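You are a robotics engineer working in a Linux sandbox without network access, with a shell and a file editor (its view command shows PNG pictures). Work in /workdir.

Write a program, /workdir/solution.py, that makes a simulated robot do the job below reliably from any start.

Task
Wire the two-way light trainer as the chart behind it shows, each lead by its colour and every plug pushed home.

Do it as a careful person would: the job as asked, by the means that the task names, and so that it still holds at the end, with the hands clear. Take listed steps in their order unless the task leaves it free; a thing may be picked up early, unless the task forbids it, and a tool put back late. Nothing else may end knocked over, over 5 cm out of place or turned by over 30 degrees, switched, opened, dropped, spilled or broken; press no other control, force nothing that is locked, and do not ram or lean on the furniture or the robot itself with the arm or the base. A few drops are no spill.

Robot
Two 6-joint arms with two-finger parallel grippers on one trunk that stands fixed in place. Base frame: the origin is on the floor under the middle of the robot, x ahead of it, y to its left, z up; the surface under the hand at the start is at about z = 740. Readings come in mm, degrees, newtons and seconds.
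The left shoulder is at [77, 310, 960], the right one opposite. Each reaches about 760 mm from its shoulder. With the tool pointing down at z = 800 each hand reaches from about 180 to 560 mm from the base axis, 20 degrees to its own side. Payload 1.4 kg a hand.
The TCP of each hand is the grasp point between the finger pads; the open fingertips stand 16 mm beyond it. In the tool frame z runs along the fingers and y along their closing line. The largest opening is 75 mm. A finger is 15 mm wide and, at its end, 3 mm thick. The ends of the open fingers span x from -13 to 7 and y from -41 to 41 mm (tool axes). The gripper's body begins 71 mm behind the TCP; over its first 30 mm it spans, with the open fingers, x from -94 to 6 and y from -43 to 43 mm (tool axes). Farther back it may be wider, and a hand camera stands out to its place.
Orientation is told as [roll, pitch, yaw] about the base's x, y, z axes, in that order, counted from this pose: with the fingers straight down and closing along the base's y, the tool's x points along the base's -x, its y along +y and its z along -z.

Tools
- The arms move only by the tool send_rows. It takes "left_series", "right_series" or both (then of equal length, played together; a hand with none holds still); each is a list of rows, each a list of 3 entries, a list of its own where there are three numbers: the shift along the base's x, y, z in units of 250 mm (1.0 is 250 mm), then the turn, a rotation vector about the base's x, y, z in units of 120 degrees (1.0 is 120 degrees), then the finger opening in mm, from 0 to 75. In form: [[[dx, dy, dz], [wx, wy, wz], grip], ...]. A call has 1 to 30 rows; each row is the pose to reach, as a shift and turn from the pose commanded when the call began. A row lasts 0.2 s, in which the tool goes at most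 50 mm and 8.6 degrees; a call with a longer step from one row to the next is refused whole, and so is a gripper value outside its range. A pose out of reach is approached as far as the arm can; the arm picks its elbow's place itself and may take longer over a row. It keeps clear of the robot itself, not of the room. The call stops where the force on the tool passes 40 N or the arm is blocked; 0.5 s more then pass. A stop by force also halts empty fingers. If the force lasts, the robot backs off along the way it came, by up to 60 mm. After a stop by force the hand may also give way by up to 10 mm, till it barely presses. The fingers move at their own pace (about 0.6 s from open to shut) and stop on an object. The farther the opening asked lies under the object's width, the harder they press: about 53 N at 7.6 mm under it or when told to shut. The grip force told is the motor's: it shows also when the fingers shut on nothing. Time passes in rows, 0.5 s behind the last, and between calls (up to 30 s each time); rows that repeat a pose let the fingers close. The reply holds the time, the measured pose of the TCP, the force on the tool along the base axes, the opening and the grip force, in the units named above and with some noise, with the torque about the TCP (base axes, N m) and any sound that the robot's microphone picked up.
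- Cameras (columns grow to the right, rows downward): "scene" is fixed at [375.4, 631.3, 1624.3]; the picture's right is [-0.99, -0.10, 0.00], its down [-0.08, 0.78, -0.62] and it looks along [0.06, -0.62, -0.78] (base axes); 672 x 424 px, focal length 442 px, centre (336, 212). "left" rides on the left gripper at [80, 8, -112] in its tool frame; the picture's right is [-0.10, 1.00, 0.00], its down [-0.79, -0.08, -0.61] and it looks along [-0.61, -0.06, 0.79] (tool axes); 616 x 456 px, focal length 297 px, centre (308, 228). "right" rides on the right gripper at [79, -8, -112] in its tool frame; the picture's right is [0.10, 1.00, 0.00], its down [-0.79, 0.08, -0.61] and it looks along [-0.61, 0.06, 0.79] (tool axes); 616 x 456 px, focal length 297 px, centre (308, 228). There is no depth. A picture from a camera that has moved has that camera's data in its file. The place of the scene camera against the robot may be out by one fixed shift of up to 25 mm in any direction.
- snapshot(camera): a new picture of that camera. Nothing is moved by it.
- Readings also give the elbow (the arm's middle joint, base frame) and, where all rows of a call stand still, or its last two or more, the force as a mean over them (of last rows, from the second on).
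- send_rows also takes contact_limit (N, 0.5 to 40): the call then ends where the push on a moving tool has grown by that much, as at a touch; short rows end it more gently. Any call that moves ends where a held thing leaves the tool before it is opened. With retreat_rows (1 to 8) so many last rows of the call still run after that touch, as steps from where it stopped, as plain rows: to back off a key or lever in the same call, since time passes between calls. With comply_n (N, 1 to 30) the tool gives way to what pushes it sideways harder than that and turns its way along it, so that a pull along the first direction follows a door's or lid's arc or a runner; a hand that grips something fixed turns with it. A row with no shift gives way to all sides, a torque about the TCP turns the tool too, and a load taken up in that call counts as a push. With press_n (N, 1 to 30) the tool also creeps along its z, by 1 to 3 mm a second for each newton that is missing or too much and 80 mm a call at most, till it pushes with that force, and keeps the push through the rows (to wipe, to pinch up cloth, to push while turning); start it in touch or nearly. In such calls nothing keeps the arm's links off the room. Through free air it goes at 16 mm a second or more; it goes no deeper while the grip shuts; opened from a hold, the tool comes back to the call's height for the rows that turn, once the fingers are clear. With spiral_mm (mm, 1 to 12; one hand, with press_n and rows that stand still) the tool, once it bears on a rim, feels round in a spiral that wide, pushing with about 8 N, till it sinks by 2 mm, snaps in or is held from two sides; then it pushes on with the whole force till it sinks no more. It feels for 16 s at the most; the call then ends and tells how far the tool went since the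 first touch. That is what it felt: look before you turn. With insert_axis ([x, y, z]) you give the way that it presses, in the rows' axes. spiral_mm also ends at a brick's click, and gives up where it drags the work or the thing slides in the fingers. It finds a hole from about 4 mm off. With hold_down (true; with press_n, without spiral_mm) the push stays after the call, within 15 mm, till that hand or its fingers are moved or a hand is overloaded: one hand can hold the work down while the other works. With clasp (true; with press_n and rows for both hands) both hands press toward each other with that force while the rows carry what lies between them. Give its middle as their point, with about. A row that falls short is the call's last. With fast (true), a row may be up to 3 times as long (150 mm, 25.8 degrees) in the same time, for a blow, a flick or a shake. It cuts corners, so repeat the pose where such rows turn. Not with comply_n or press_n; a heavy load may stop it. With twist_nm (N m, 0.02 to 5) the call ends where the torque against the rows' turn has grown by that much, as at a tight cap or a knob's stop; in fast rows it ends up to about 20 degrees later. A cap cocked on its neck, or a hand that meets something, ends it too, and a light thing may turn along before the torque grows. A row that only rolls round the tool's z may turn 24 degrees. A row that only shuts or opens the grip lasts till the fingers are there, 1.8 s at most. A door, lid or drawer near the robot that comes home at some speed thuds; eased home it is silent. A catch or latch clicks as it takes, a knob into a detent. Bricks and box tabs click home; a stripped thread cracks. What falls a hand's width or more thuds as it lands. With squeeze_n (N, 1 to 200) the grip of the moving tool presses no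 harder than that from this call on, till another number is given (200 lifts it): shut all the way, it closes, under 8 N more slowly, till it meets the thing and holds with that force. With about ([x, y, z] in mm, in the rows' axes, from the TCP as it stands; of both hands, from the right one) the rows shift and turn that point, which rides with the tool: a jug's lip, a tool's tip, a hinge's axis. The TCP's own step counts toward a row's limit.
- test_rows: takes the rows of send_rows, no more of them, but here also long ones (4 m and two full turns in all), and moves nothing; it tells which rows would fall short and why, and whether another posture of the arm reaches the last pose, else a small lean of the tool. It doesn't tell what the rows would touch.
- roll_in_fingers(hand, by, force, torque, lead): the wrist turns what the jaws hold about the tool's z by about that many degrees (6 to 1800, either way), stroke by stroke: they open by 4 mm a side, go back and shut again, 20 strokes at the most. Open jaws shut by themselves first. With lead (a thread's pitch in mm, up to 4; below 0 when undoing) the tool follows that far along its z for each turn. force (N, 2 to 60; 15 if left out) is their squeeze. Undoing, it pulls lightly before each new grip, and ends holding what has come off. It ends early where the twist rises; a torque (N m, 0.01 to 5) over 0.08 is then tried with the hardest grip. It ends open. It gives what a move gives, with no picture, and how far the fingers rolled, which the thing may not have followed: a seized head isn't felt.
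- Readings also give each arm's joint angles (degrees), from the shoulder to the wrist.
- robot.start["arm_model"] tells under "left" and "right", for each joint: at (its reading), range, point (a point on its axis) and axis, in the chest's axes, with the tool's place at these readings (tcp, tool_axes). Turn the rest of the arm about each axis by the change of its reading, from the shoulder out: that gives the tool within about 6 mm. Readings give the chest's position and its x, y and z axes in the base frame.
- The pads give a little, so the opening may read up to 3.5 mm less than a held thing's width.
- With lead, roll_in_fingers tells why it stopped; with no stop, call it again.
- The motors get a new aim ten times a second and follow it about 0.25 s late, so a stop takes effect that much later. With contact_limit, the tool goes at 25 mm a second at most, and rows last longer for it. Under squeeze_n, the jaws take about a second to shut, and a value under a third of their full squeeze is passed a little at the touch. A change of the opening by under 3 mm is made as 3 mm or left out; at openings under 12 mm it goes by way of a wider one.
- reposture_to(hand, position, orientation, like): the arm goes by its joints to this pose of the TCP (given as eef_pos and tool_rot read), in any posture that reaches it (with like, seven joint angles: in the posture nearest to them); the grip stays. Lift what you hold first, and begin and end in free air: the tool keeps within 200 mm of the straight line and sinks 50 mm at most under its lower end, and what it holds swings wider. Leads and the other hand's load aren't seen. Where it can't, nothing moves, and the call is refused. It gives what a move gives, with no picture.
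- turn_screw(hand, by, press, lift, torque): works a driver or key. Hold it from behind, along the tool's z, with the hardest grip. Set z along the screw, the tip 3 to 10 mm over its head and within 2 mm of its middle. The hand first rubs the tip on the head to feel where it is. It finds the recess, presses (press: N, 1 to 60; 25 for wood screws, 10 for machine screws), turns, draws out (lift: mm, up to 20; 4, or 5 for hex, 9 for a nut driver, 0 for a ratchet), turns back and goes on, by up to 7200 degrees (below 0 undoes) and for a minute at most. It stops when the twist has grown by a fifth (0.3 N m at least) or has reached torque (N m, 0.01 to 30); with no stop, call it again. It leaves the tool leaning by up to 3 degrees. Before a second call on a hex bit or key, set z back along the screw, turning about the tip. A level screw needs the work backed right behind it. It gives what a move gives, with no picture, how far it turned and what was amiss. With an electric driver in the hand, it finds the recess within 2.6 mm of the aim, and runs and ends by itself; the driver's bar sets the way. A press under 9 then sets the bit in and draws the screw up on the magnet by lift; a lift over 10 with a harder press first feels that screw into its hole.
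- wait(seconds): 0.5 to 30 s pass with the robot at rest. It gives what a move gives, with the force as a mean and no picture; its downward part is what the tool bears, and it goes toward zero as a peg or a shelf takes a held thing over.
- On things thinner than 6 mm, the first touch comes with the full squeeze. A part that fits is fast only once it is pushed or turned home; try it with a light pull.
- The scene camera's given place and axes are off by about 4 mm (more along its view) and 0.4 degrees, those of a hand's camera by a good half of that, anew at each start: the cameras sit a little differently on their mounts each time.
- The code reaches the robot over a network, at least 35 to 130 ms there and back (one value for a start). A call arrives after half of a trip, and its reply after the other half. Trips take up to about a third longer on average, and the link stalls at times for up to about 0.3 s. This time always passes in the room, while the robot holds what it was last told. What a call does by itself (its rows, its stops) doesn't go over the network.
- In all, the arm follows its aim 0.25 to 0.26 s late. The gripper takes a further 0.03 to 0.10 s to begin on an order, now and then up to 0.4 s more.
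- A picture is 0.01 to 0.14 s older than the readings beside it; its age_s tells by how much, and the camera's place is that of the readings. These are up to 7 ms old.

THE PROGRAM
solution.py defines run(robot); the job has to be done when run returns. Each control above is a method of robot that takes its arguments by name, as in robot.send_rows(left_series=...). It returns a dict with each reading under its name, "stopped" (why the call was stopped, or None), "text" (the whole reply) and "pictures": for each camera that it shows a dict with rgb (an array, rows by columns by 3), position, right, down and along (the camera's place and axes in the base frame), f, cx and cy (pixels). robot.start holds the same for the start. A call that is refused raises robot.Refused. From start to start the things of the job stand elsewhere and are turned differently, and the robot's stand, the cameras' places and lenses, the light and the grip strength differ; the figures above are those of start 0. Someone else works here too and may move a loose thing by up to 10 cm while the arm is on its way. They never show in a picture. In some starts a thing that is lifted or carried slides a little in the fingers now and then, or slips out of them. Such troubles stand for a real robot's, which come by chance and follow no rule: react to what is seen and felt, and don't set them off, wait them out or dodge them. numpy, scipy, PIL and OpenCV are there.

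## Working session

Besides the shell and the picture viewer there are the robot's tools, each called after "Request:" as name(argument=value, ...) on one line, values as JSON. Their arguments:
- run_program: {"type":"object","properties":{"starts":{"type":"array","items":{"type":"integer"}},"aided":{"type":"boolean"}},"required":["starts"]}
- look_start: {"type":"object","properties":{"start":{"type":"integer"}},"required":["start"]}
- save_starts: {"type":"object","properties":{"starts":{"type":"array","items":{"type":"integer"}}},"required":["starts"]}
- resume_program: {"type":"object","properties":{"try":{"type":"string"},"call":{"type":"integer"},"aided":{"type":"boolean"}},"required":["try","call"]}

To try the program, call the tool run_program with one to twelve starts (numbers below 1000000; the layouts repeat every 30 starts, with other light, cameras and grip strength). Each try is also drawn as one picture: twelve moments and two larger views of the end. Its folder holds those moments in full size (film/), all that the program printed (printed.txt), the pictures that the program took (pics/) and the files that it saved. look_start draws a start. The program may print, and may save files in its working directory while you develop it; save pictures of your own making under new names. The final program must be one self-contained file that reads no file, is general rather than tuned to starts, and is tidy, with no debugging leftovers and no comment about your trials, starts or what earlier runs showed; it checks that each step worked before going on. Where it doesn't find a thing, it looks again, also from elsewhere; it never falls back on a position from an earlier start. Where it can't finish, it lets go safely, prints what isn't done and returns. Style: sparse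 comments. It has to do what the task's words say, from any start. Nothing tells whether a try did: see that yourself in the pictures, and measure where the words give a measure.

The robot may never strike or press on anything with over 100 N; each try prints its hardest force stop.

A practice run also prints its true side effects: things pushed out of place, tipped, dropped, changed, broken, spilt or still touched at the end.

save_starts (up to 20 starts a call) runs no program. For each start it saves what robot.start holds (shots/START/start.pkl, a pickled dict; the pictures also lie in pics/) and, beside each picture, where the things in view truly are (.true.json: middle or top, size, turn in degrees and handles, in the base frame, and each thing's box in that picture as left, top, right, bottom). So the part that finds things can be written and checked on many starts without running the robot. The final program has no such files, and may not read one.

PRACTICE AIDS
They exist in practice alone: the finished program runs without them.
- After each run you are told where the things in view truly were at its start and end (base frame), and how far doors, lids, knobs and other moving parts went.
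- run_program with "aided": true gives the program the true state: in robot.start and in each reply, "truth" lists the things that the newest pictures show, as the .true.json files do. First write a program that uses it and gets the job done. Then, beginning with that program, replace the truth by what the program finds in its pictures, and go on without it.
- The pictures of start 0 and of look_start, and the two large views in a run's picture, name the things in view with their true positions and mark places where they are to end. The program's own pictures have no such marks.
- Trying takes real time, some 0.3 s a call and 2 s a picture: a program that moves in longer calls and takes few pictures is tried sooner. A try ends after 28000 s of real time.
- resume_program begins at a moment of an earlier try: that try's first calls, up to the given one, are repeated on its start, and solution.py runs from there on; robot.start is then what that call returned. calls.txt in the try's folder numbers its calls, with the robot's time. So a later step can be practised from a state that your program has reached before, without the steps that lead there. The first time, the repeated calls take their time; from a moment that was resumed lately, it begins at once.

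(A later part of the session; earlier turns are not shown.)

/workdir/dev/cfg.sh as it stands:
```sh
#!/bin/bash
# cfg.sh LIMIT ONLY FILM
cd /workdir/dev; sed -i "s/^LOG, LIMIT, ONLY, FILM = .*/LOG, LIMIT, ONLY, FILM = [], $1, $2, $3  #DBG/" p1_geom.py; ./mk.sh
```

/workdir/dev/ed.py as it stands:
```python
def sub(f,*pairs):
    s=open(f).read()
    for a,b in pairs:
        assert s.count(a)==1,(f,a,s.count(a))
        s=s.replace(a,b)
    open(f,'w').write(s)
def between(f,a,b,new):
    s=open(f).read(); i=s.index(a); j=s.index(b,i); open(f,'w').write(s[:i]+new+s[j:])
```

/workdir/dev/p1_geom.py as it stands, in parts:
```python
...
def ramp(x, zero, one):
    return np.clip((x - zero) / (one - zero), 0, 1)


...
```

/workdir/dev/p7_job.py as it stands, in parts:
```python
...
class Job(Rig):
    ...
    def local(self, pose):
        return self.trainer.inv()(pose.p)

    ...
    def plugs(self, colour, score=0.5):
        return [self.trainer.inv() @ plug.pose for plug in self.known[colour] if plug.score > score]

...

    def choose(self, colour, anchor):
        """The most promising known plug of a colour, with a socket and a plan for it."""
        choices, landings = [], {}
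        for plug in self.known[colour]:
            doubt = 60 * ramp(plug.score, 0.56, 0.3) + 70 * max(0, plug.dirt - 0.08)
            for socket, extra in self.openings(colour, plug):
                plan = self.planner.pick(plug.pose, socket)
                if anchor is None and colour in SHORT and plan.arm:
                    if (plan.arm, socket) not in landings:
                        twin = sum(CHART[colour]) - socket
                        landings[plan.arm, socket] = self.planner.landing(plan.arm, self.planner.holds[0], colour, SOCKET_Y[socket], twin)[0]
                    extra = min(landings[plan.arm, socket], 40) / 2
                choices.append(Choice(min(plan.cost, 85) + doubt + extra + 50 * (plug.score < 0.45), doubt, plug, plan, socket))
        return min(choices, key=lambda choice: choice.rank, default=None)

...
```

View /workdir/dev/t.png

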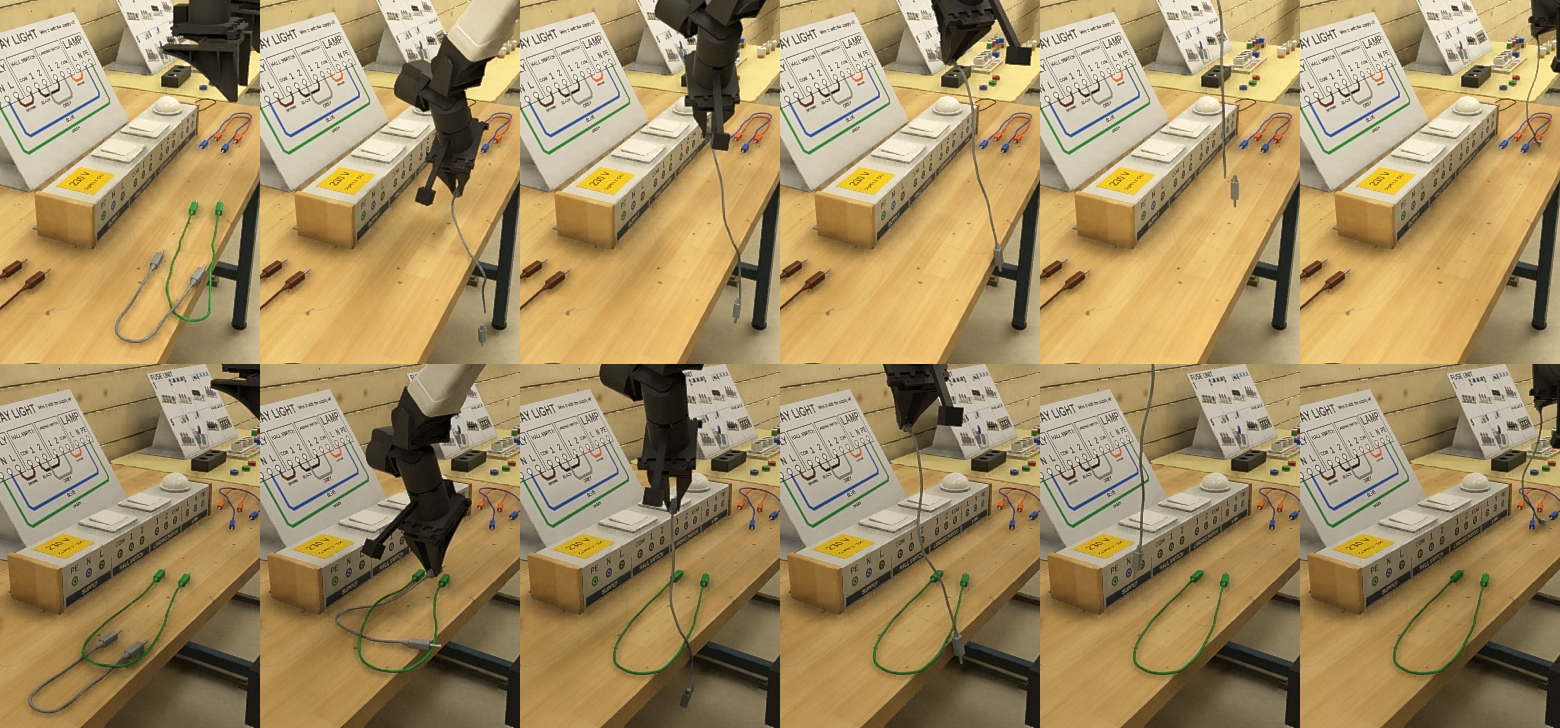

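```bash
cd /workdir/dev && python3 - <<'E'
from ed import sub, between
sub('p7_job.py',("""                    extra = min(landings[plan.arm, socket], 40) / 2
""","""                    extra = min(landings[plan.arm, socket], 40) / 2 + self.edge_risk(colour, plug)
"""),
("    def choose(self",'''    def edge_risk(self, colour, plug):
        """A lead springs open as one plug is lifted, which would push a twin that lies further out off the table."""
        x = min((other.p[0] for other in self.plugs(colour, 0.35)), default=0)
        return 45 * ramp(x, -110, -160) * (x < self.local(plug.pose)[0] - 15)

    def choose(self'''))
E
./cfg.sh 135 "()" True
```

```text
1894 ../solution.py
```

Request:
run_program(starts=[29,59,13], aided=true)

```text
start 29: the program ran to its end; ended at 136 s after 95 calls; force stops 0; side effects: tw grey lead b is still touched; picture: runs/028_start29/film.png
truly, at the start (base frame, mm): brown patch lead middle [542.0, 493.0, 743.0]; brown plug middle [548.0, 388.0, 746.0], turned 170.0 degrees; brown plug middle [502.0, 396.0, 746.0], turned 170.0 degrees; black patch lead middle [526.0, -435.0, 743.0]; black plug middle [525.0, -329.0, 746.0], turned -13.0 degrees; black plug middle [570.0, -339.0, 746.0], turned -13.0 degrees; grey patch lead middle [334.0, 388.0, 744.0]; grey plug middle [363.0, 281.0, 746.0], turned -178.0 degrees; grey plug middle [294.0, 290.0, 746.0], turned 175.0 degrees; orange patch lead middle [393.0, -324.0, 744.0]; orange plug middle [370.0, -226.0, 746.0], turned -4.0 degrees; orange plug middle [416.0, -218.0, 746.0], turned -2.0 degrees; blue patch lead middle [404.0, -313.0, 742.0]; blue plug middle [382.0, -159.0, 746.0], turned 1.0 degrees; blue plug middle [432.0, -161.0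, 746.0], turned -1.0 degrees; green patch lead middle [310.0, 264.0, 742.0]
truly, at the end (base frame, mm): brown patch lead middle [542.0, 493.0, 743.0]; brown plug middle [548.0, 388.0, 746.0], turned 170.0 degrees; brown plug middle [502.0, 396.0, 746.0], turned 170.0 degrees; black patch lead middle [526.0, -435.0, 743.0]; black plug middle [525.0, -329.0, 746.0], turned -13.0 degrees; black plug middle [570.0, -339.0, 746.0], turned -13.0 degrees; grey patch lead middle [321.0, 14.0, 763.0]; grey plug middle [352.0, -104.0, 746.0], turned 49.0 degrees; grey plug middle [436.0, 58.0, 780.0], turned -90.0 degrees; orange patch lead middle [393.0, -324.0, 744.0]; orange plug middle [370.0, -226.0, 746.0], turned -3.0 degrees; orange plug middle [416.0, -218.0, 746.0], turned -2.0 degrees; blue patch lead middle [404.0, -313.0, 742.0]; blue plug middle [382.0, -159.0, 746.0], turned 1.0 degrees; blue plug middle [432.0, -161.0, 746.0], turned -1.0 degrees; green patch lead middle [310.0, 264.0, 741.0]
TimeoutError
Not done: green to socket 1, green to socket 12, blue to socket 2, blue to socket 11, brown to socket 3, brown to socket 4, black to socket 5, black to socket 7, grey to socket 6, grey to socket 8, orange to socket 9, orange to socket 10

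start 59: the program ran to its end; ended at 138 s after 95 calls; force stops 0; side effects: none; picture: runs/028_start59/film.png
truly, at the start (base frame, mm): brown patch lead middle [542.0, 493.0, 743.0]; brown plug middle [548.0, 388.0, 746.0], turned 170.0 degrees; brown plug middle [502.0, 396.0, 746.0], turned 170.0 degrees; black patch lead middle [526.0, -435.0, 743.0]; black plug middle [525.0, -329.0, 746.0], turned -13.0 degrees; black plug middle [570.0, -339.0, 746.0], turned -13.0 degrees; grey patch lead middle [334.0, 388.0, 744.0]; grey plug middle [363.0, 281.0, 746.0], turned -178.0 degrees; grey plug middle [294.0, 290.0, 746.0], turned 175.0 degrees; orange patch lead middle [393.0, -324.0, 744.0]; orange plug middle [370.0, -226.0, 746.0], turned -4.0 degrees; orange plug middle [416.0, -218.0, 746.0], turned -2.0 degrees; blue patch lead middle [404.0, -313.0, 742.0]; blue plug middle [382.0, -159.0, 746.0], turned 1.0 degrees; blue plug middle [432.0, -161.0, 746.0], turned -1.0 degrees; green patch lead middle [310.0, 264.0, 742.0]
truly, at the end (base frame, mm): brown patch lead middle [542.0, 493.0, 743.0]; brown plug middle [548.0, 388.0, 746.0], turned 170.0 degrees; brown plug middle [502.0, 396.0, 746.0], turned 170.0 degrees; black patch lead middle [526.0, -435.0, 743.0]; black plug middle [525.0, -329.0, 746.0], turned -13.0 degrees; black plug middle [570.0, -339.0, 746.0], turned -13.0 degrees; grey patch lead middle [343.0, -14.0, 751.0]; grey plug middle [463.0, 57.0, 780.0], turned -90.0 degrees; grey plug middle [359.0, -164.0, 746.0], turned -157.0 degrees; orange patch lead middle [393.0, -324.0, 744.0]; orange plug middle [370.0, -226.0, 746.0], turned -4.0 degrees; orange plug middle [416.0, -218.0, 746.0],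 turned -2.0 degrees; blue patch lead middle [404.0, -313.0, 742.0]; blue plug middle [382.0, -159.0, 746.0], turned 1.0 degrees; blue plug middle [432.0, -161.0, 746.0], turned -1.0 degrees; green patch lead middle [311.0, 264.0, 742.0]
TimeoutError
Not done: green to socket 1, green to socket 12, blue to socket 2, blue to socket 11, brown to socket 3, brown to socket 4, black to socket 5, black to socket 7, grey to socket 8, orange to socket 9, orange to socket 10

start 13: the program ran to its end; ended at 138 s after 94 calls; force stops 0; side effects: tw grey lead b is still touched; picture: runs/028_start13/film.png
truly, at the start (base frame, mm): brown patch lead middle [565.0, 474.0, 743.0]; brown plug middle [630.0, 391.0, 746.0], turned -155.0 degrees; brown plug middle [588.0, 371.0, 746.0], turned -155.0 degrees; black patch lead middle [709.0, -398.0, 743.0]; black plug middle [670.0, -300.0, 746.0], turned 9.0 degrees; black plug middle [715.0, -292.0, 746.0], turned 9.0 degrees; grey patch lead middle [396.0, 416.0, 743.0]; grey plug middle [410.0, 311.0, 746.0], turned 175.0 degrees; grey plug middle [364.0, 315.0, 746.0], turned 175.0 degrees; orange patch lead middle [523.0, -390.0, 743.0]; orange plug middle [473.0, -295.0, 746.0], turned 18.0 degrees; orange plug middle [518.0, -286.0, 746.0], turned 15.0 degrees; blue patch lead middle [496.0, -352.0, 744.0]; blue plug middle [427.0, -259.0, 746.0], turned 2.0 degrees; blue plug middle [442.0, -181.0, 746.0], turned 21.0 degrees; green patch lead middle [404.0, 261.0, 744.0]
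truly, at the end (base frame, mm): brown patch lead middle [565.0, 474.0, 743.0]; brown plug middle [630.0, 391.0, 746.0], turned -155.0 degrees; brown plug middle [588.0, 371.0, 746.0], turned -155.0 degrees; black patch lead middle [709.0, -398.0, 743.0]; black plug middle [670.0, -300.0, 746.0], turned 9.0 degrees; black plug middle [715.0, -292.0, 746.0], turned 9.0 degrees; grey patch lead middle [391.0, 22.0, 764.0]; grey plug middle [422.0, -93.0, 746.0], turned 64.0 degrees; grey plug middle [509.0, 57.0, 781.0], turned -91.0 degrees; orange patch lead middle [523.0, -390.0, 743.0]; orange plug middle [473.0, -295.0, 746.0], turned 18.0 degrees; orange plug middle [518.0, -286.0, 746.0], turned 15.0 degrees; blue patch lead middle [496.0, -352.0, 744.0]; blue plug middle [427.0, -259.0, 746.0], turned 2.0 degrees; blue plug middle [442.0, -181.0, 746.0], turned 21.0 degrees; green patch lead middle [405.0, 260.0, 743.0]
TimeoutError
Not done: green to socket 1, green to socket 12, blue to socket 2, blue to socket 11, brown to socket 3, brown to socket 4, black to socket 5, black to socket 7, grey to socket 6, grey to socket 8, orange to socket 9, orange to socket 10
```

```bash
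cd /workdir/dev && ./cfg.sh 2200 "()" False && mkdir -p old/b29 && cp p*_*.py old/b29/
```

```text
1894 ../solution.py
```

Request:
run_program(starts=[16,17,18,19,20,21,22,23,24,25,26,28], aided=true)

```text
start 16: the program ran to its end; ended at 902 s after 568 calls; force stops 0; side effects: none; picture: runs/029_start16/film.png
truly, at the start (base frame, mm): brown patch lead middle [517.0, 364.0, 743.0]; brown plug middle [565.0, 270.0, 746.0], turned -166.0 degrees; brown plug middle [521.0, 259.0, 746.0], turned -166.0 degrees; black patch lead middle [553.0, -526.0, 743.0]; black plug middle [569.0, -422.0, 746.0], turned -21.0 degrees; black plug middle [611.0, -438.0, 746.0], turned -21.0 degrees; grey patch lead middle [408.0, 299.0, 743.0]; grey plug middle [405.0, 193.0, 746.0], turned 166.0 degrees; grey plug middle [361.0, 205.0, 746.0], turned 166.0 degrees; orange patch lead middle [460.0, -500.0, 743.0]; orange plug middle [412.0, -406.0, 746.0], turned 15.0 degrees; orange plug middle [456.0, -395.0, 746.0], turned 15.0 degrees; blue patch lead middle [380.0, -362.0, 742.0]; blue plug middle [384.0, -208.0, 746.0], turned -10.0 degrees; blue plug middle [429.0, -216.0, 746.0], turned -10.0 degrees; green patch lead middle [320.0, 172.0, 741.0]
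truly, at the end (base frame, mm): brown patch lead middle [363.0, 56.0, 762.0]; brown plug middle [463.0, 83.0, 780.0], turned -90.0 degrees; brown plug middle [463.0, 29.0, 780.0], turned -90.0 degrees; black patch lead middle [363.0, -51.0, 763.0]; black plug middle [463.0, -7.0, 780.0], turned -90.0 degrees; black plug middle [463.0, -97.0, 780.0], turned -90.0 degrees; grey patch lead middle [372.0, -87.0, 762.0]; grey plug middle [462.0, -133.0, 780.0], turned -90.0 degrees; grey plug middle [463.0, -43.0, 780.0], turned -90.0 degrees; orange patch lead middle [362.0, -198.0, 772.0]; orange plug middle [463.0, -223.0, 780.0], turned 90.0 degrees; orange plug middle [463.0, -169.0, 780.0], turned -90.0 degrees; blue patch lead middle [355.0, -71.0, 755.0]; blue plug middle [463.0, 119.0, 780.0], turned -90.0 degrees; blue plug middle [463.0, -259.0, 780.0], turned -90.0 degrees; green patch lead middle [358.0, -69.0, 758.0]
All plugs are home.

start 17: the program ran to its end; ended at 1929 s after 1303 calls; force stops 1, the hardest at 40 N; side effects: none; picture: runs/029_start17/film.png
truly, at the start (base frame, mm): brown patch lead middle [743.0, -177.0, 743.0]; brown plug middle [691.0, -269.0, 746.0], turned 138.0 degrees; brown plug middle [657.0, -238.0, 746.0], turned 138.0 degrees; black patch lead middle [151.0, -754.0, 743.0]; black plug middle [211.0, -667.0, 746.0], turned -48.0 degrees; black plug middle [242.0, -702.0, 746.0], turned -48.0 degrees; grey patch lead middle [623.0, -79.0, 743.0]; grey plug middle [627.0, -185.0, 746.0], turned 169.0 degrees; grey plug middle [581.0, -176.0, 746.0], turned 169.0 degrees; orange patch lead middle [82.0, -694.0, 743.0]; orange plug middle [148.0, -613.0, 746.0], turned -52.0 degrees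; orange plug middle [177.0, -649.0, 746.0], turned -52.0 degrees; blue patch lead middle [175.0, -515.0, 742.0]; blue plug middle [271.0, -393.0, 746.0], turned -47.0 degrees; blue plug middle [302.0, -426.0, 746.0], turned -47.0 degrees; green patch lead middle [622.0, -143.0, 745.0]
truly, at the end (base frame, mm): brown patch lead middle [390.0, -295.0, 771.0]; brown plug middle [492.0, -304.0, 780.0], turned 137.0 degrees; brown plug middle [454.0, -342.0, 780.0], turned -135.0 degrees; black patch lead middle [324.0, -282.0, 725.0]; black plug middle [291.0, -249.0, 586.0], turned -53.0 degrees; black plug middle [428.0, -368.0, 780.0], turned -135.0 degrees; grey patch lead middle [304.0, -362.0, 765.0]; grey plug middle [339.0, -457.0, 780.0], turned 46.0 degrees; grey plug middle [403.0, -393.0, 780.0], turned -135.0 degrees; orange patch lead middle [225.0, -421.0, 760.0]; orange plug middle [314.0, -482.0, 780.0], turned -135.0 degrees; orange plug middle [267.0, -512.0, 778.0], turned -135.0 degrees; blue patch lead middle [300.0, -342.0, 756.0]; blue plug middle [517.0, -278.0, 780.0], turned -135.0 degrees; blue plug middle [247.0, -542.0, 780.0], turned -136.0 degrees; green patch lead middle [312.0, -325.0, 755.0]
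Not done: blue to socket 11, black to socket 7, orange to socket 10

start 18: the program ran to its end; ended at 1979 s after 1276 calls; force stops 0; side effects: none; picture: runs/029_start18/film.png
truly, at the start (base frame, mm): brown patch lead middle [580.0, 295.0, 743.0]; brown plug middle [620.0, 197.0, 746.0], turned -171.0 degrees; brown plug middle [574.0, 190.0, 746.0], turned -171.0 degrees; black patch lead middle [594.0, -558.0, 743.0]; black plug middle [557.0, -459.0, 746.0], turned 8.0 degrees; black plug middle [602.0, -453.0, 746.0], turned 8.0 degrees; grey patch lead middle [448.0, 291.0, 743.0]; grey plug middle [503.0, 200.0, 746.0], turned -161.0 degrees; grey plug middle [459.0, 186.0, 746.0], turned -161.0 degrees; orange patch lead middle [430.0, -493.0, 743.0]; orange plug middle [462.0, -393.0, 746.0], turned -30.0 degrees; orange plug middle [502.0, -416.0, 746.0], turned -30.0 degrees; blue patch lead middle [390.0, -304.0, 742.0]; blue plug middle [454.0, -163.0, 746.0], turned -33.0 degrees; blue plug middle [493.0, -188.0, 746.0], turned -33.0 degrees; green patch lead middle [484.0, 206.0, 744.0]
truly, at the end (base frame, mm): brown patch lead middle [412.0, 5.0, 765.0]; brown plug middle [513.0, 33.0, 780.0], turned -90.0 degrees; brown plug middle [513.0, -21.0, 780.0], turned -90.0 degrees; black patch lead middle [442.0, -94.0, 776.0]; black plug middle [513.0, -147.0, 780.0], turned -85.0 degrees; black plug middle [513.0, -57.0, 780.0], turned -90.0 degrees; grey patch lead middle [425.0, -148.0, 763.0]; grey plug middle [513.0, -183.0, 780.0], turned -90.0 degrees; grey plug middle [513.0, -93.0, 780.0], turned -61.0 degrees; orange patch lead middle [413.0, -246.0, 762.0]; orange plug middle [513.0, -219.0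, 780.0], turned -90.0 degrees; orange plug middle [513.0, -273.0, 780.0], turned -90.0 degrees; blue patch lead middle [410.0, -128.0, 756.0]; blue plug middle [513.0, 69.0, 780.0], turned -90.0 degrees; blue plug middle [513.0, -309.0, 780.0], turned -90.0 degrees; green patch lead middle [401.0, -122.0, 754.0]
All plugs are home.

start 19: the program ran to its end; ended at 1108 s after 689 calls; force stops 0; side effects: none; picture: runs/029_start19/film.png
truly, at the start (base frame, mm): brown patch lead middle [560.0, 381.0, 743.0]; brown plug middle [559.0, 275.0, 746.0], turned 167.0 degrees; brown plug middle [514.0, 286.0, 746.0], turned 167.0 degrees; black patch lead middle [627.0, -461.0, 743.0]; black plug middle [554.0, -384.0, 746.0], turned 31.0 degrees; grey patch lead middle [392.0, 329.0, 743.0]; grey plug middle [411.0, 225.0, 746.0], turned 178.0 degrees; grey plug middle [365.0, 227.0, 746.0], turned 178.0 degrees; orange patch lead middle [428.0, -478.0, 743.0]; orange plug middle [420.0, -373.0, 746.0], turned -8.0 degrees; orange plug middle [466.0, -379.0, 746.0], turned -8.0 degrees; blue patch lead middle [340.0, -258.0, 742.0]; blue plug middle [367.0, -106.0, 746.0], turned -18.0 degrees; blue plug middle [410.0, -120.0, 746.0], turned -18.0 degrees; green patch lead middle [362.0, 282.0, 743.0]; green plug middle [418.0, 130.0, 746.0], turned 154.0 degrees
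truly, at the end (base frame, mm): brown patch lead middle [363.0, 59.0, 770.0]; brown plug middle [463.0, 29.0, 780.0], turned -90.0 degrees; brown plug middle [463.0, 83.0, 780.0], turned 90.0 degrees; black patch lead middle [368.0, -49.0, 769.0]; black plug middle [463.0, -97.0, 780.0], turned -90.0 degrees; black plug middle [462.0, -7.0, 780.0], turned 143.0 degrees; grey patch lead middle [376.0, -97.0, 763.0]; grey plug middle [463.0, -133.0, 780.0], turned -90.0 degrees; grey plug middle [463.0, -43.0, 780.0], turned -90.0 degrees; orange patch lead middle [366.0, -199.0, 767.0]; orange plug middle [463.0, -223.0, 780.0], turned -39.0 degrees; orange plug middle [463.0, -169.0, 780.0], turned -90.0 degrees; blue patch lead middle [360.0, -72.0, 757.0]; blue plug middle [463.0, 119.0, 780.0], turned -90.0 degrees; blue plug middle [463.0, -259.0, 780.0], turned -90.0 degrees; green patch lead middle [363.0, -80.0, 757.0]
All plugs are home.

start 20: the program ran to its end; ended at 1007 s after 618 calls; force stops 0; side effects: none; picture: runs/029_start20/film.png
truly, at the start (base frame, mm): brown patch lead middle [582.0, 314.0, 743.0]; brown plug middle [622.0, 216.0, 746.0], turned -170.0 degrees; brown plug middle [577.0, 208.0, 746.0], turned -170.0 degrees; black patch lead middle [573.0, -537.0, 743.0]; black plug middle [572.0, -431.0, 746.0], turned -12.0 degrees; black plug middle [617.0, -441.0, 746.0], turned -12.0 degrees; grey patch lead middle [375.0, 250.0, 743.0]; grey plug middle [401.0, 147.0, 746.0], turned -178.0 degrees; grey plug middle [355.0, 146.0, 746.0], turned -178.0 degrees; orange patch lead middle [433.0, -538.0, 743.0]; orange plug middle [436.0, -433.0, 746.0], turned -14.0 degrees; orange plug middle [480.0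, -444.0, 746.0], turned -14.0 degrees; blue patch lead middle [393.0, -360.0, 742.0]; blue plug middle [388.0, -205.0, 746.0], turned -6.0 degrees; blue plug middle [433.0, -210.0, 746.0], turned -6.0 degrees; green patch lead middle [381.0, 151.0, 743.0]
truly, at the end (base frame, mm): brown patch lead middle [362.0, 5.0, 764.0]; brown plug middle [463.0, 33.0, 780.0], turned -90.0 degrees; brown plug middle [463.0, -21.0, 780.0], turned -90.0 degrees; black patch lead middle [363.0, -102.0, 763.0]; black plug middle [463.0, -57.0, 780.0], turned -90.0 degrees; black plug middle [463.0, -147.0, 780.0], turned -90.0 degrees; grey patch lead middle [371.0, -137.0, 766.0]; grey plug middle [463.0, -183.0, 780.0], turned -90.0 degrees; grey plug middle [463.0, -93.0, 780.0], turned -90.0 degrees; orange patch lead middle [365.0, -249.0, 767.0]; orange plug middle [463.0, -273.0, 780.0], turned 143.0 degrees; orange plug middle [463.0, -219.0, 780.0], turned -90.0 degrees; blue patch lead middle [355.0, -122.0, 757.0]; blue plug middle [463.0, 69.0, 780.0], turned -90.0 degrees; blue plug middle [463.0, -309.0, 780.0], turned -90.0 degrees; green patch lead middle [352.0, -117.0, 755.0]
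All plugs are home.

start 21: the program ran to its end; ended at 1169 s after 732 calls; force stops 0; side effects: none; picture: runs/029_start21/film.png
truly, at the start (base frame, mm): brown patch lead middle [491.0, 463.0, 743.0]; brown plug middle [557.0, 380.0, 746.0], turned -157.0 degrees; brown plug middle [514.0, 360.0, 746.0], turned -153.0 degrees; black patch lead middle [553.0, -420.0, 743.0]; black plug middle [516.0, -321.0, 746.0], turned 7.0 degrees; black plug middle [562.0, -315.0, 746.0], turned 7.0 degrees; grey patch lead middle [453.0, 490.0, 744.0]; grey plug middle [459.0, 386.0, 746.0], turned 167.0 degrees; grey plug middle [412.0, 391.0, 746.0], turned 169.0 degrees; orange patch lead middle [432.0, -369.0, 743.0]; orange plug middle [411.0, -266.0, 746.0], turned -1.0 degrees; orange plug middle [457.0, -267.0, 746.0], turned -1.0 degrees; blue patch lead middle [391.0, -173.0, 742.0]; blue plug middle [354.0, -40.0, 746.0], turned 31.0 degrees; blue plug middle [393.0, -16.0, 746.0], turned 31.0 degrees; green patch lead middle [387.0, 222.0, 742.0]
truly, at the end (base frame, mm): brown patch lead middle [363.0, 158.0, 770.0]; brown plug middle [463.0, 129.0, 780.0], turned -90.0 degrees; brown plug middle [463.0, 183.0, 780.0], turned 90.0 degrees; black patch lead middle [369.0, 45.0, 766.0]; black plug middle [463.0, 3.0, 780.0], turned 10.0 degrees; black plug middle [463.0, 93.0, 780.0], turned -90.0 degrees; grey patch lead middle [368.0, 10.0, 768.0]; grey plug middle [463.0, -33.0, 780.0], turned 120.0 degrees; grey plug middle [463.0, 57.0, 780.0], turned -90.0 degrees; orange patch lead middle [363.0, -95.0, 761.0]; orange plug middle [463.0, -69.0, 780.0], turned -90.0 degrees; orange plug middle [463.0, -123.0, 780.0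], turned -90.0 degrees; blue patch lead middle [361.0, 31.0, 756.0]; blue plug middle [463.0, 219.0, 780.0], turned -90.0 degrees; blue plug middle [463.0, -159.0, 780.0], turned -90.0 degrees; green patch lead middle [363.0, 31.0, 756.0]
All plugs are home.

start 22: the program ran to its end; ended at 1449 s after 910 calls; force stops 0; side effects: none; picture: runs/029_start22/film.png
truly, at the start (base frame, mm): brown patch lead middle [565.0, 339.0, 743.0]; brown plug middle [630.0, 256.0, 746.0], turned -155.0 degrees; brown plug middle [589.0, 236.0, 746.0], turned -155.0 degrees; black patch lead middle [610.0, -543.0, 743.0]; black plug middle [574.0, -444.0, 746.0], turned 7.0 degrees; black plug middle [619.0, -438.0, 746.0], turned 7.0 degrees; grey patch lead middle [454.0, 267.0, 744.0]; grey plug middle [524.0, 181.0, 746.0], turned -153.0 degrees; grey plug middle [480.0, 171.0, 746.0], turned -148.0 degrees; orange patch lead middle [485.0, -545.0, 743.0]; orange plug middle [488.0, -440.0, 746.0], turned -14.0 degrees; orange plug middle [532.0, -451.0, 746.0], turned -14.0 degrees; blue patch lead middle [446.0, -436.0, 742.0]; blue plug middle [409.0, -298.0, 746.0], turned 25.0 degrees; blue plug middle [451.0, -278.0, 746.0], turned 25.0 degrees; green patch lead middle [414.0, 209.0, 743.0]
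truly, at the end (base frame, mm): brown patch lead middle [413.0, 6.0, 762.0]; brown plug middle [513.0, 33.0, 780.0], turned -90.0 degrees; brown plug middle [513.0, -21.0, 780.0], turned -90.0 degrees; black patch lead middle [418.0, -97.0, 769.0]; black plug middle [513.0, -147.0, 780.0], turned -90.0 degrees; black plug middle [513.0, -57.0, 780.0], turned 40.0 degrees; grey patch lead middle [414.0, -134.0, 761.0]; grey plug middle [513.0, -93.0, 780.0], turned -90.0 degrees; grey plug middle [513.0, -183.0, 780.0], turned -90.0 degrees; orange patch lead middle [417.0, -248.0, 764.0]; orange plug middle [513.0, -273.0, 780.0], turned 102.0 degrees; orange plug middle [513.0, -219.0, 780.0], turned -90.0 degrees; blue patch lead middle [408.0, -118.0, 761.0]; blue plug middle [513.0, 69.0, 780.0], turned -90.0 degrees; blue plug middle [513.0, -309.0, 780.0], turned -90.0 degrees; green patch lead middle [403.0, -118.0, 766.0]
All plugs are home.

start 23: the program ran to its end; ended at 1238 s after 727 calls; force stops 0; side effects: none; picture: runs/029_start23/film.png
truly, at the start (base frame, mm): brown patch lead middle [533.0, 374.0, 743.0]; brown plug middle [557.0, 271.0, 746.0], turned -180.0 degrees; brown plug middle [511.0, 270.0, 746.0], turned -180.0 degrees; black patch lead middle [590.0, -499.0, 743.0]; black plug middle [609.0, -395.0, 746.0], turned -23.0 degrees; black plug middle [651.0, -413.0, 746.0], turned -23.0 degrees; grey patch lead middle [447.0, 295.0, 743.0]; grey plug middle [406.0, 198.0, 746.0], turned 169.0 degrees; orange patch lead middle [491.0, -477.0, 743.0]; orange plug middle [457.0, -377.0, 746.0], turned 7.0 degrees; orange plug middle [503.0, -372.0, 746.0], turned 7.0 degrees; blue patch lead middle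 [385.0, -456.0, 742.0]; blue plug middle [406.0, -302.0, 746.0], turned -16.0 degrees; blue plug middle [450.0, -315.0, 746.0], turned -16.0 degrees; green patch lead middle [311.0, 190.0, 741.0]; green plug middle [388.0, 39.0, 746.0], turned -161.0 degrees
truly, at the end (base frame, mm): brown patch lead middle [363.0, 55.0, 761.0]; brown plug middle [463.0, 83.0, 780.0], turned -90.0 degrees; brown plug middle [463.0, 29.0, 780.0], turned -90.0 degrees; black patch lead middle [366.0, -66.0, 764.0]; black plug middle [463.0, -7.0, 780.0], turned -90.0 degrees; black plug middle [463.0, -97.0, 780.0], turned -90.0 degrees; grey patch lead middle [373.0, -78.0, 761.0]; grey plug middle [463.0, -133.0, 780.0], turned -89.0 degrees; grey plug middle [463.0, -43.0, 780.0], turned -90.0 degrees; orange patch lead middle [366.0, -200.0, 766.0]; orange plug middle [463.0, -223.0, 780.0], turned 90.0 degrees; orange plug middle [463.0, -169.0, 780.0], turned -90.0 degrees; blue patch lead middle [356.0, -68.0, 755.0]; blue plug middle [463.0, 119.0, 780.0], turned -90.0 degrees; blue plug middle [463.0, -259.0, 780.0], turned -90.0 degrees; green patch lead middle [358.0, -70.0, 754.0]
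Not done: green to socket 12

start 24: the program ran to its end; ended at 913 s after 569 calls; force stops 0; side effects: none; picture: runs/029_start24/film.png
truly, at the start (base frame, mm): brown patch lead middle [607.0, 471.0, 743.0]; brown plug middle [634.0, 369.0, 746.0], turned -178.0 degrees; brown plug middle [588.0, 367.0, 746.0], turned -178.0 degrees; black patch lead middle [534.0, -421.0, 743.0]; black plug middle [508.0, -319.0, 746.0], turned 1.0 degrees; black plug middle [554.0, -318.0, 746.0], turned 1.0 degrees; grey patch lead middle [527.0, 454.0, 743.0]; grey plug middle [520.0, 348.0, 746.0], turned 164.0 degrees; grey plug middle [476.0, 361.0, 746.0], turned 164.0 degrees; orange patch lead middle [460.0, -304.0, 743.0]; orange plug middle [411.0, -220.0, 746.0], turned 26.0 degrees; orange plug middle [421.0, -206.0, 746.0], turned 37.0 degrees; blue patch lead middle [362.0, -161.0, 742.0]; blue plug middle [339.0, -8.0, 746.0], turned 0.0 degrees; blue plug middle [385.0, -8.0, 746.0], turned 0.0 degrees; green patch lead middle [390.0, 369.0, 742.0]
truly, at the end (base frame, mm): brown patch lead middle [363.0, 156.0, 762.0]; brown plug middle [463.0, 183.0, 780.0], turned -90.0 degrees; brown plug middle [463.0, 129.0, 780.0], turned -90.0 degrees; black patch lead middle [368.0, 43.0, 770.0]; black plug middle [463.0, 3.0, 780.0], turned -112.0 degrees; black plug middle [463.0, 93.0, 780.0], turned -90.0 degrees; grey patch lead middle [369.0, 8.0, 767.0]; grey plug middle [463.0, -33.0, 780.0], turned -121.0 degrees; grey plug middle [463.0, 57.0, 780.0], turned -90.0 degrees; orange patch lead middle [364.0, -83.0, 765.0]; orange plug middle [463.0, -69.0, 780.0], turned -90.0 degrees; orange plug middle [463.0, -123.0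, 780.0], turned -90.0 degrees; blue patch lead middle [359.0, 24.0, 758.0]; blue plug middle [463.0, 219.0, 780.0], turned -90.0 degrees; blue plug middle [463.0, -159.0, 780.0], turned -90.0 degrees; green patch lead middle [355.0, 32.0, 759.0]
All plugs are home.

start 25: the program ran to its end; ended at 1338 s after 839 calls; force stops 1, the hardest at 40 N; side effects: none; picture: runs/029_start25/film.png
truly, at the start (base frame, mm): brown patch lead middle [569.0, 538.0, 743.0]; brown plug middle [563.0, 432.0, 746.0], turned 164.0 degrees; brown plug middle [519.0, 445.0, 746.0], turned 164.0 degrees; black patch lead middle [707.0, -227.0, 743.0]; black plug middle [647.0, -140.0, 746.0], turned 22.0 degrees; black plug middle [690.0, -123.0, 746.0], turned 22.0 degrees; grey patch lead middle [397.0, 546.0, 743.0]; grey plug middle [453.0, 456.0, 746.0], turned -161.0 degrees; grey plug middle [409.0, 441.0, 746.0], turned -161.0 degrees; orange patch lead middle [516.0, -274.0, 743.0]; orange plug middle [489.0, -172.0, 746.0], turned 2.0 degrees; blue patch lead middle [338.0, -95.0, 742.0]; blue plug middle [349.0, 59.0, 746.0], turned -13.0 degrees; blue plug middle [394.0, 49.0, 746.0], turned -13.0 degrees; green patch lead middle [430.0, 343.0, 744.0]; green plug middle [449.0, 174.0, 746.0], turned 156.0 degrees
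truly, at the end (base frame, mm): brown patch lead middle [362.0, 256.0, 762.0]; brown plug middle [463.0, 283.0, 780.0], turned -90.0 degrees; brown plug middle [463.0, 229.0, 780.0], turned -90.0 degrees; black patch lead middle [372.0, 147.0, 766.0]; black plug middle [463.0, 103.0, 780.0], turned -90.0 degrees; black plug middle [463.0, 193.0, 780.0], turned -90.0 degrees; grey patch lead middle [371.0, 139.0, 761.0]; grey plug middle [463.0, 157.0, 780.0], turned -90.0 degrees; grey plug middle [462.0, 67.0, 780.0], turned -90.0 degrees; orange patch lead middle [363.0, 5.0, 762.0]; orange plug middle [463.0, 31.0, 780.0], turned -90.0 degrees; orange plug middle [463.0, -23.0, 780.0], turned -90.0 degrees; blue patch lead middle [355.0, 130.0, 757.0]; blue plug middle [463.0, 319.0, 780.0], turned -90.0 degrees; blue plug middle [463.0, -59.0, 780.0], turned -90.0 degrees; green patch lead middle [351.0, 124.0, 757.0]
All plugs are home.

start 26: the program ran to its end; ended at 1018 s after 626 calls; force stops 0; side effects: none; picture: runs/029_start26/film.png
truly, at the start (base frame, mm): brown patch lead middle [576.0, 328.0, 744.0]; brown plug middle [629.0, 233.0, 746.0], turned -162.0 degrees; brown plug middle [587.0, 227.0, 746.0], turned -159.0 degrees; black patch lead middle [574.0, -563.0, 743.0]; black plug middle [603.0, -461.0, 746.0], turned -29.0 degrees; black plug middle [644.0, -483.0, 746.0], turned -29.0 degrees; grey patch lead middle [527.0, 284.0, 744.0]; grey plug middle [519.0, 179.0, 746.0], turned 162.0 degrees; grey plug middle [475.0, 193.0, 746.0], turned 162.0 degrees; orange patch lead middle [504.0, -441.0, 743.0]; orange plug middle [462.0, -347.0, 746.0], turned 17.0 degrees; orange plug middle [506.0,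 -334.0, 746.0], turned 17.0 degrees; blue patch lead middle [450.0, -361.0, 742.0]; blue plug middle [431.0, -208.0, 746.0], turned -2.0 degrees; blue plug middle [477.0, -209.0, 746.0], turned -2.0 degrees; green patch lead middle [401.0, 254.0, 742.0]
truly, at the end (base frame, mm): brown patch lead middle [412.0, 9.0, 773.0]; brown plug middle [513.0, -21.0, 780.0], turned -90.0 degrees; brown plug middle [513.0, 33.0, 780.0], turned 90.0 degrees; black patch lead middle [423.0, -103.0, 761.0]; black plug middle [513.0, -147.0, 780.0], turned -90.0 degrees; black plug middle [513.0, -57.0, 780.0], turned -90.0 degrees; grey patch lead middle [422.0, -142.0, 765.0]; grey plug middle [513.0, -183.0, 780.0], turned -90.0 degrees; grey plug middle [513.0, -93.0, 780.0], turned -90.0 degrees; orange patch lead middle [414.0, -232.0, 766.0]; orange plug middle [513.0, -219.0, 780.0], turned -90.0 degrees; orange plug middle [513.0, -273.0, 780.0], turned -90.0 degrees; blue patch lead middle [421.0, -133.0, 762.0]; blue plug middle [513.0, 69.0, 780.0], turned -114.0 degrees; blue plug middle [513.0, -309.0, 780.0], turned -90.0 degrees; green patch lead middle [408.0, -117.0, 758.0]
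All plugs are home.

start 28: the program ran to its end; ended at 1353 s after 875 calls; force stops 0; side effects: none; picture: runs/029_start28/film.png
truly, at the start (base frame, mm): brown patch lead middle [693.0, 255.0, 743.0]; brown plug middle [660.0, 154.0, 746.0], turned 149.0 degrees; brown plug middle [621.0, 178.0, 746.0], turned 149.0 degrees; black patch lead middle [636.0, -570.0, 743.0]; black plug middle [595.0, -473.0, 746.0], turned 10.0 degrees; black plug middle [640.0, -464.0, 746.0], turned 10.0 degrees; grey patch lead middle [507.0, 303.0, 743.0]; grey plug middle [491.0, 199.0, 746.0], turned 159.0 degrees; grey plug middle [448.0, 215.0, 746.0], turned 159.0 degrees; orange patch lead middle [490.0, -537.0, 743.0]; orange plug middle [472.0, -433.0, 746.0], turned -3.0 degrees; orange plug middle [518.0, -435.0, 746.0], turned -3.0 degrees; blue patch lead middle [298.0, -451.0, 739.0]; blue plug middle [353.0, -307.0, 746.0], turned -29.0 degrees; blue plug middle [393.0, -329.0, 746.0], turned -29.0 degrees; green patch lead middle [409.0, 158.0, 742.0]
truly, at the end (base frame, mm): brown patch lead middle [363.0, 6.0, 762.0]; brown plug middle [463.0, 33.0, 780.0], turned -90.0 degrees; brown plug middle [463.0, -21.0, 780.0], turned -90.0 degrees; black patch lead middle [368.0, -101.0, 768.0]; black plug middle [463.0, -147.0, 780.0], turned -90.0 degrees; black plug middle [463.0, -57.0, 780.0], turned -64.0 degrees; grey patch lead middle [364.0, -133.0, 761.0]; grey plug middle [463.0, -93.0, 780.0], turned -90.0 degrees; grey plug middle [463.0, -183.0, 780.0], turned -90.0 degrees; orange patch lead middle [366.0, -249.0, 766.0]; orange plug middle [463.0, -273.0, 780.0], turned -31.0 degrees; orange plug middle [463.0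, -219.0, 780.0], turned -90.0 degrees; blue patch lead middle [356.0, -120.0, 754.0]; blue plug middle [463.0, 69.0, 780.0], turned -90.0 degrees; blue plug middle [463.0, -309.0, 780.0], turned -90.0 degrees; green patch lead middle [400.0, -99.0, 766.0]
All plugs are home.
```

```bash
cd /workdir/dev; python3 summ.py 029 | cut -c1-900; cat t_seat.py | head -20; python3 t_seat.py 029 2>&1 | tail -15
```

```text
start16:  |grn 54s0l.p1* |blu 110s10r.p1* |grn 158s11r.p1* |blu 208s1r.p2* |bla 262s4r.p1* 361s6l.p1* |gry 408s5l.p1* 491s7r..........p1* |bro 628s3l.p1* 698s2l.p1* |ora 741s8r.p1* 812s9r.p3? again9p1* END 901.8 [] 
start17:  |blu 33s1r.p3? again1p2* 108s10rR 140s10r.p3? again10~!LEFT |gry 199s5r.p3? again5p1* 296s7r.p3? again7p1* |grn 362s11rtT!EMPTY 382s11r.p2* 433s0rR~!STRAY 479s0r.p1* |blu 524tT!EMPTY 557t!NOTTHERE 578tT!EMPTY 607tT!CAUGHT 648t!LOST |bla 665s4r..p1* 750s6rt!NOTTHERE 766tT 810s6rt~~!STAND 829s6rt!NOTTHERE 842s6rt~!STAND 857s6rtT!EMPTY 880s6r~!STAND 894s6rtT |bro 919t!EMPTY 965s3rRR!the hand met something on 1036s3r.p3? again3p1* 1132s2r.p3? again2p2* |ora 1206s8r.p3? again8p2* 1299s9rR 1328s9r....p2? again9p2? g9=6.8 again9p2? |bla 1450tT!EMPTY 1484tT 1521tT!EMPTY 1555tT!EMPTY 1588tT 1626t!LOST |blu 1645t!LOST g9=7.9 again9p2? |bla 1689t!EMPTY 1722t!LOST |blu 1738tT!CAUGHT 1774t!LOST g9=7.8 again9p2? |bla 1821t!LOST |blu 1838t!LOST g9=7.9 again9p2? |bla 1884t!LOST |blu 1902t!LOST g9=4.0 END 1929.3 [6, 9, 10] 
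start18:  |blu 49s10r.p3? again10p1* |grn 127s0l..p3? again0p1* |blu 214s1rR!LINE |gry 266s7l.p1* 342s5r.p3* |blu 396s1l.p1* |grn 443s11r.p3? again11p1* |bla 524s4rR!CAUGHT 581s4r..........R!NOPIN 747s4l....p3?R!NOTIN 872s4r!NOTTHERE 886s6r!NOTTHERE 897s6r!NOTTHERE 909s6rt!NOTTHERE 922s4rt!EMPTY 948s6r!NOTTHERE |bro 962s3l.p3? again3p2* 1078s2l.p2* |ora 1126s8r.p1* 1197s9r..p1* |bla 1268s4l!NOTTHERE 1299s4l!NOTTHERE 1322s4l!NOTTHERE 1344s4lt!STAND 1375s4l..........R!NOPIN 1538s6r.p1* 1609s4r!NOTTHERE 1618s4rtT!EMPTY 1637s4rt!EMPTY 1681s4rtT 1712s4rR 1753s4l!NOTTHERE 1771s4r!NOTTHERE 1785s4ltT!EMPTY 1808s4ltT 1837s4r!NOTTHERE 1847s4r....p3? again4p3* END 1978.8 [] 
start19:  |blu 54s10r.p1* |grn 100s0l..p2* |blu 163s1r.p3* |gry 224s5l..p1* 314s7ltT 364s7l.p3? again7p2* |grn 451s11lRR!HELD 491s11r!NOTTHERE 503s11rtT!EMPTY 532s11rtT!CAUGHT 561s11r.p3? again11p2* |bla 648s6r.p3? again6p1* 764s4r.p2* |bro 810s3l.p3? again3p1* 921s2l.p1* |ora 966s8r.p1* 1037s9r.p3* END 1108.3 [] 
start20:  |blu 52s10r....p1* |grn 143s0l.p2* |blu 199s1r.p1* |grn 252s11r.p3? again11p1* |bla 327s4r.p2* 417s6r....p1* |gry 492s5l.p3* 576s7r.p3? again7p2* |bro 655s3l.p1* 744s2r!STAND 765s2l.p2* |ora 820s8r....p2* 925s9r.p3? again9p1* END 1006.8 [] 
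start21:  |grn 53s0l.p1* |blu 104s10r.p3? again10p1* |grn 179s11l.p1* |blu 233s1r.p1* |bla 289s4r.p2* 375s6l.p2* |gry 426s5l.p3* 512s7l.p1* |bro 564s3l..........R!NOPIN 718s3l.p2* 790s2l.p1* |ora 834s8r....p3?p1* 941s9l...R!LINE 1023s9l.p3? again9p1* g5=0.9 again5p3? END 1169.3 [] 
start22:  |gry 49s5lR!LINE 120s7r.p3? again7p1* 213s5r.p1* |ora 258s8r.p3? again8p1* 347s9r.p1* |grn 392s11r!LINE |blu 408s1r.p3* |grn 469s0lt!EMPTY 493s0l.p3? again0p1* |blu 563s10r!NOTTHERE 575s10rtT 620s10r..p2* |grn 681tT!EMPTY 726t!EMPTY 766t!EMPTY 806t!EMPTY 851t!EMPTY 892t!EMPTY |bla 930s6r.p2* 1011s4r.p1* |bro 1053s3l........p3?p1* 1212s2l.p1* g4=1.3 again4p3? |grn 1298tT 1338s11lR 1376s11r.p1* END 1448.8 [] 
start23:  |grn 54s0l.p3? again0p1* 137s11r....p1* |blu 213s1r.p3* 275s10r....p1* |bla 351s4r.p3* 434s6l.p2* |gry 486s5l.p3* 594s7r.p3? again7p2* |bro 677s3l.p1* 766s2r.p1* |ora 819s8r.p3? again8p3? 915s9r.p3? again9p1* g2=0.9 g8=1.4 g11=1.6 again2p3? again8p1* again11p3? g11=1.6 again11p3? g11=1.5 again11p3? g11=1.7 again11p3? g11=1.0 END 1237.8 [11] 
start24:  |blu 54s10r.p2* |grn 109s0l.p1* |blu 164s1r.p2* |grn 224s11ltT 252s11r.p1* |bla 301s4r.p1* 394s6l.p3? again6p2* |gry 471s5l.p3? again5p1* 573s7l.p3? again7p1* |bro 639s3l.p1* 708s2l.p1* |ora 753s8rtT 780s8r.p1* 850s9r.p1* END 912.8 [] 
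start25:  |grn 52s11l.p1* |blu 109s10r.p1* 160s1l.p3? again1p2* |gry 238s7l.p1* 315s5l.....p1* |grn 402t!NOTTHERE 437tT!CAUGHT 478s0l.p3? again0p1* |bla 550t!EMPTY 596t!NOTTHERE 626s6rt.p3? again6p1* 748s4l..........p3? again4p1* |bro 904s3l.p3? again3p1* 1011s2l.p1* |ora 1056s8r....p3? again8p1* 1188s9l.p3? again9p3* g10=0.8 again10p3? END 1337.8 [] 
start26:  |blu 50s10r....p1* |grn 129s0l.p1* 181s11r.p3? again11p1* |blu 260s1r...R!LINE 346s1l..p3? again1p1* |bla 431s6r.p3? again6p1* 532s4r.p1* |gry 584s5l.p3?p1* 667s7r.p2* |bro 725s3l.p2* 800s2l.p2* |ora 849s8r.p3? again8p1* 952s9r.p1* END 1017.9 [] 
start28:  |grn 51s0l....p1* |blu 133s10r....p1* |grn 207s11rR 240s11r.p3? again11p2* |blu 311s1r.p1* |bla 361s6r..p1* 452s4r!EMPTY 471s4r.p1* |gry 521s5l.p3? again5p2* 648s7r..........R!NOPIN 793s7r.p3? again7p1* |bro 861s3l.p2* 945s2r..........R!NOPIN 1088s2l.p1* |ora 1135s8r.p3? again8p2* 1232s9r.p3? again9p1* g1=1.7 again1p3? END 1353.0 [] 
from lib import *
for d in sorted(glob.glob('/workdir/runs/%s*'%sys.argv[1])):
    if not os.path.isdir(d) or 'start17' in d: continue
    r=Run(d.split('/')[-1]); hist=collections.defaultdict(list)
    for n,e in r.snaps.items():
        T=Pose(e['place'][:3],rot_z(e['place'][3]))
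        for s,col in e['seated'].items():
            ts=[t for t in e['truth'] or [] if t['name']==col+' plug' and abs(T.inv()(np.array(t['centre'],float))[1]-SOCKET_Y[s])<25 and 776<t['centre'][2]<784 and t['centre'][0]>450]
            if ts and e['by']!='press_again':
                x=int(ts[0]['centre'][0])%50
                if not hist[s] or hist[s][-1][0]!=x: hist[s].append((x,round(e['clock'])))
    print(d[-8:],'; '.join(f'{s}:'+'>'.join(f'{x}'+(f'@{t}' if i else '') for i,(x,t) in enumerate(h)) for s,h in sorted(hist.items())))
_start16 0:13; 1:13; 2:13; 3:13; 4:13; 5:13; 6:13; 7:12; 8:13; 9:13; 10:13; 11:13
_start18 0:13; 1:13; 2:13; 3:13; 4:13; 5:13; 6:13; 7:13; 8:13; 9:13; 10:13
_start19 0:13; 1:13; 2:13; 3:13; 4:12; 5:13; 6:13; 7:13; 8:13; 9:13; 10:13
_start20 0:13; 1:13; 2:13; 3:13; 4:13; 5:13; 6:13; 7:13; 8:13; 9:13; 10:13; 11:13
_start21 0:13; 1:13; 2:13; 3:13; 4:13; 5:12>13@1155; 6:13; 7:13; 8:13; 9:13; 10:13; 11:13
_start22 1:13; 2:13; 3:13; 4:12>13@1300; 5:13; 6:13; 7:13; 8:13; 9:13; 10:13
_start23 0:13; 1:13; 2:12>13@1092; 3:13; 4:13; 5:13; 6:13; 7:13; 8:11>13@1092; 9:13; 10:13; 11:11
_start24 0:13; 1:13; 2:13; 3:13; 4:13; 5:13; 6:13; 7:13; 8:13; 9:13; 10:13; 11:13
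_start25 0:13; 1:13; 2:13; 3:13; 4:13; 5:13; 6:13; 7:12; 8:13; 9:13; 10:12>13@1327; 11:13
_start26 
_start28 0:13; 1:11>13@1339; 2:13; 3:13; 4:13; 5:13; 6:13; 7:13; 8:13; 9:13; 10:13; 11:13
```

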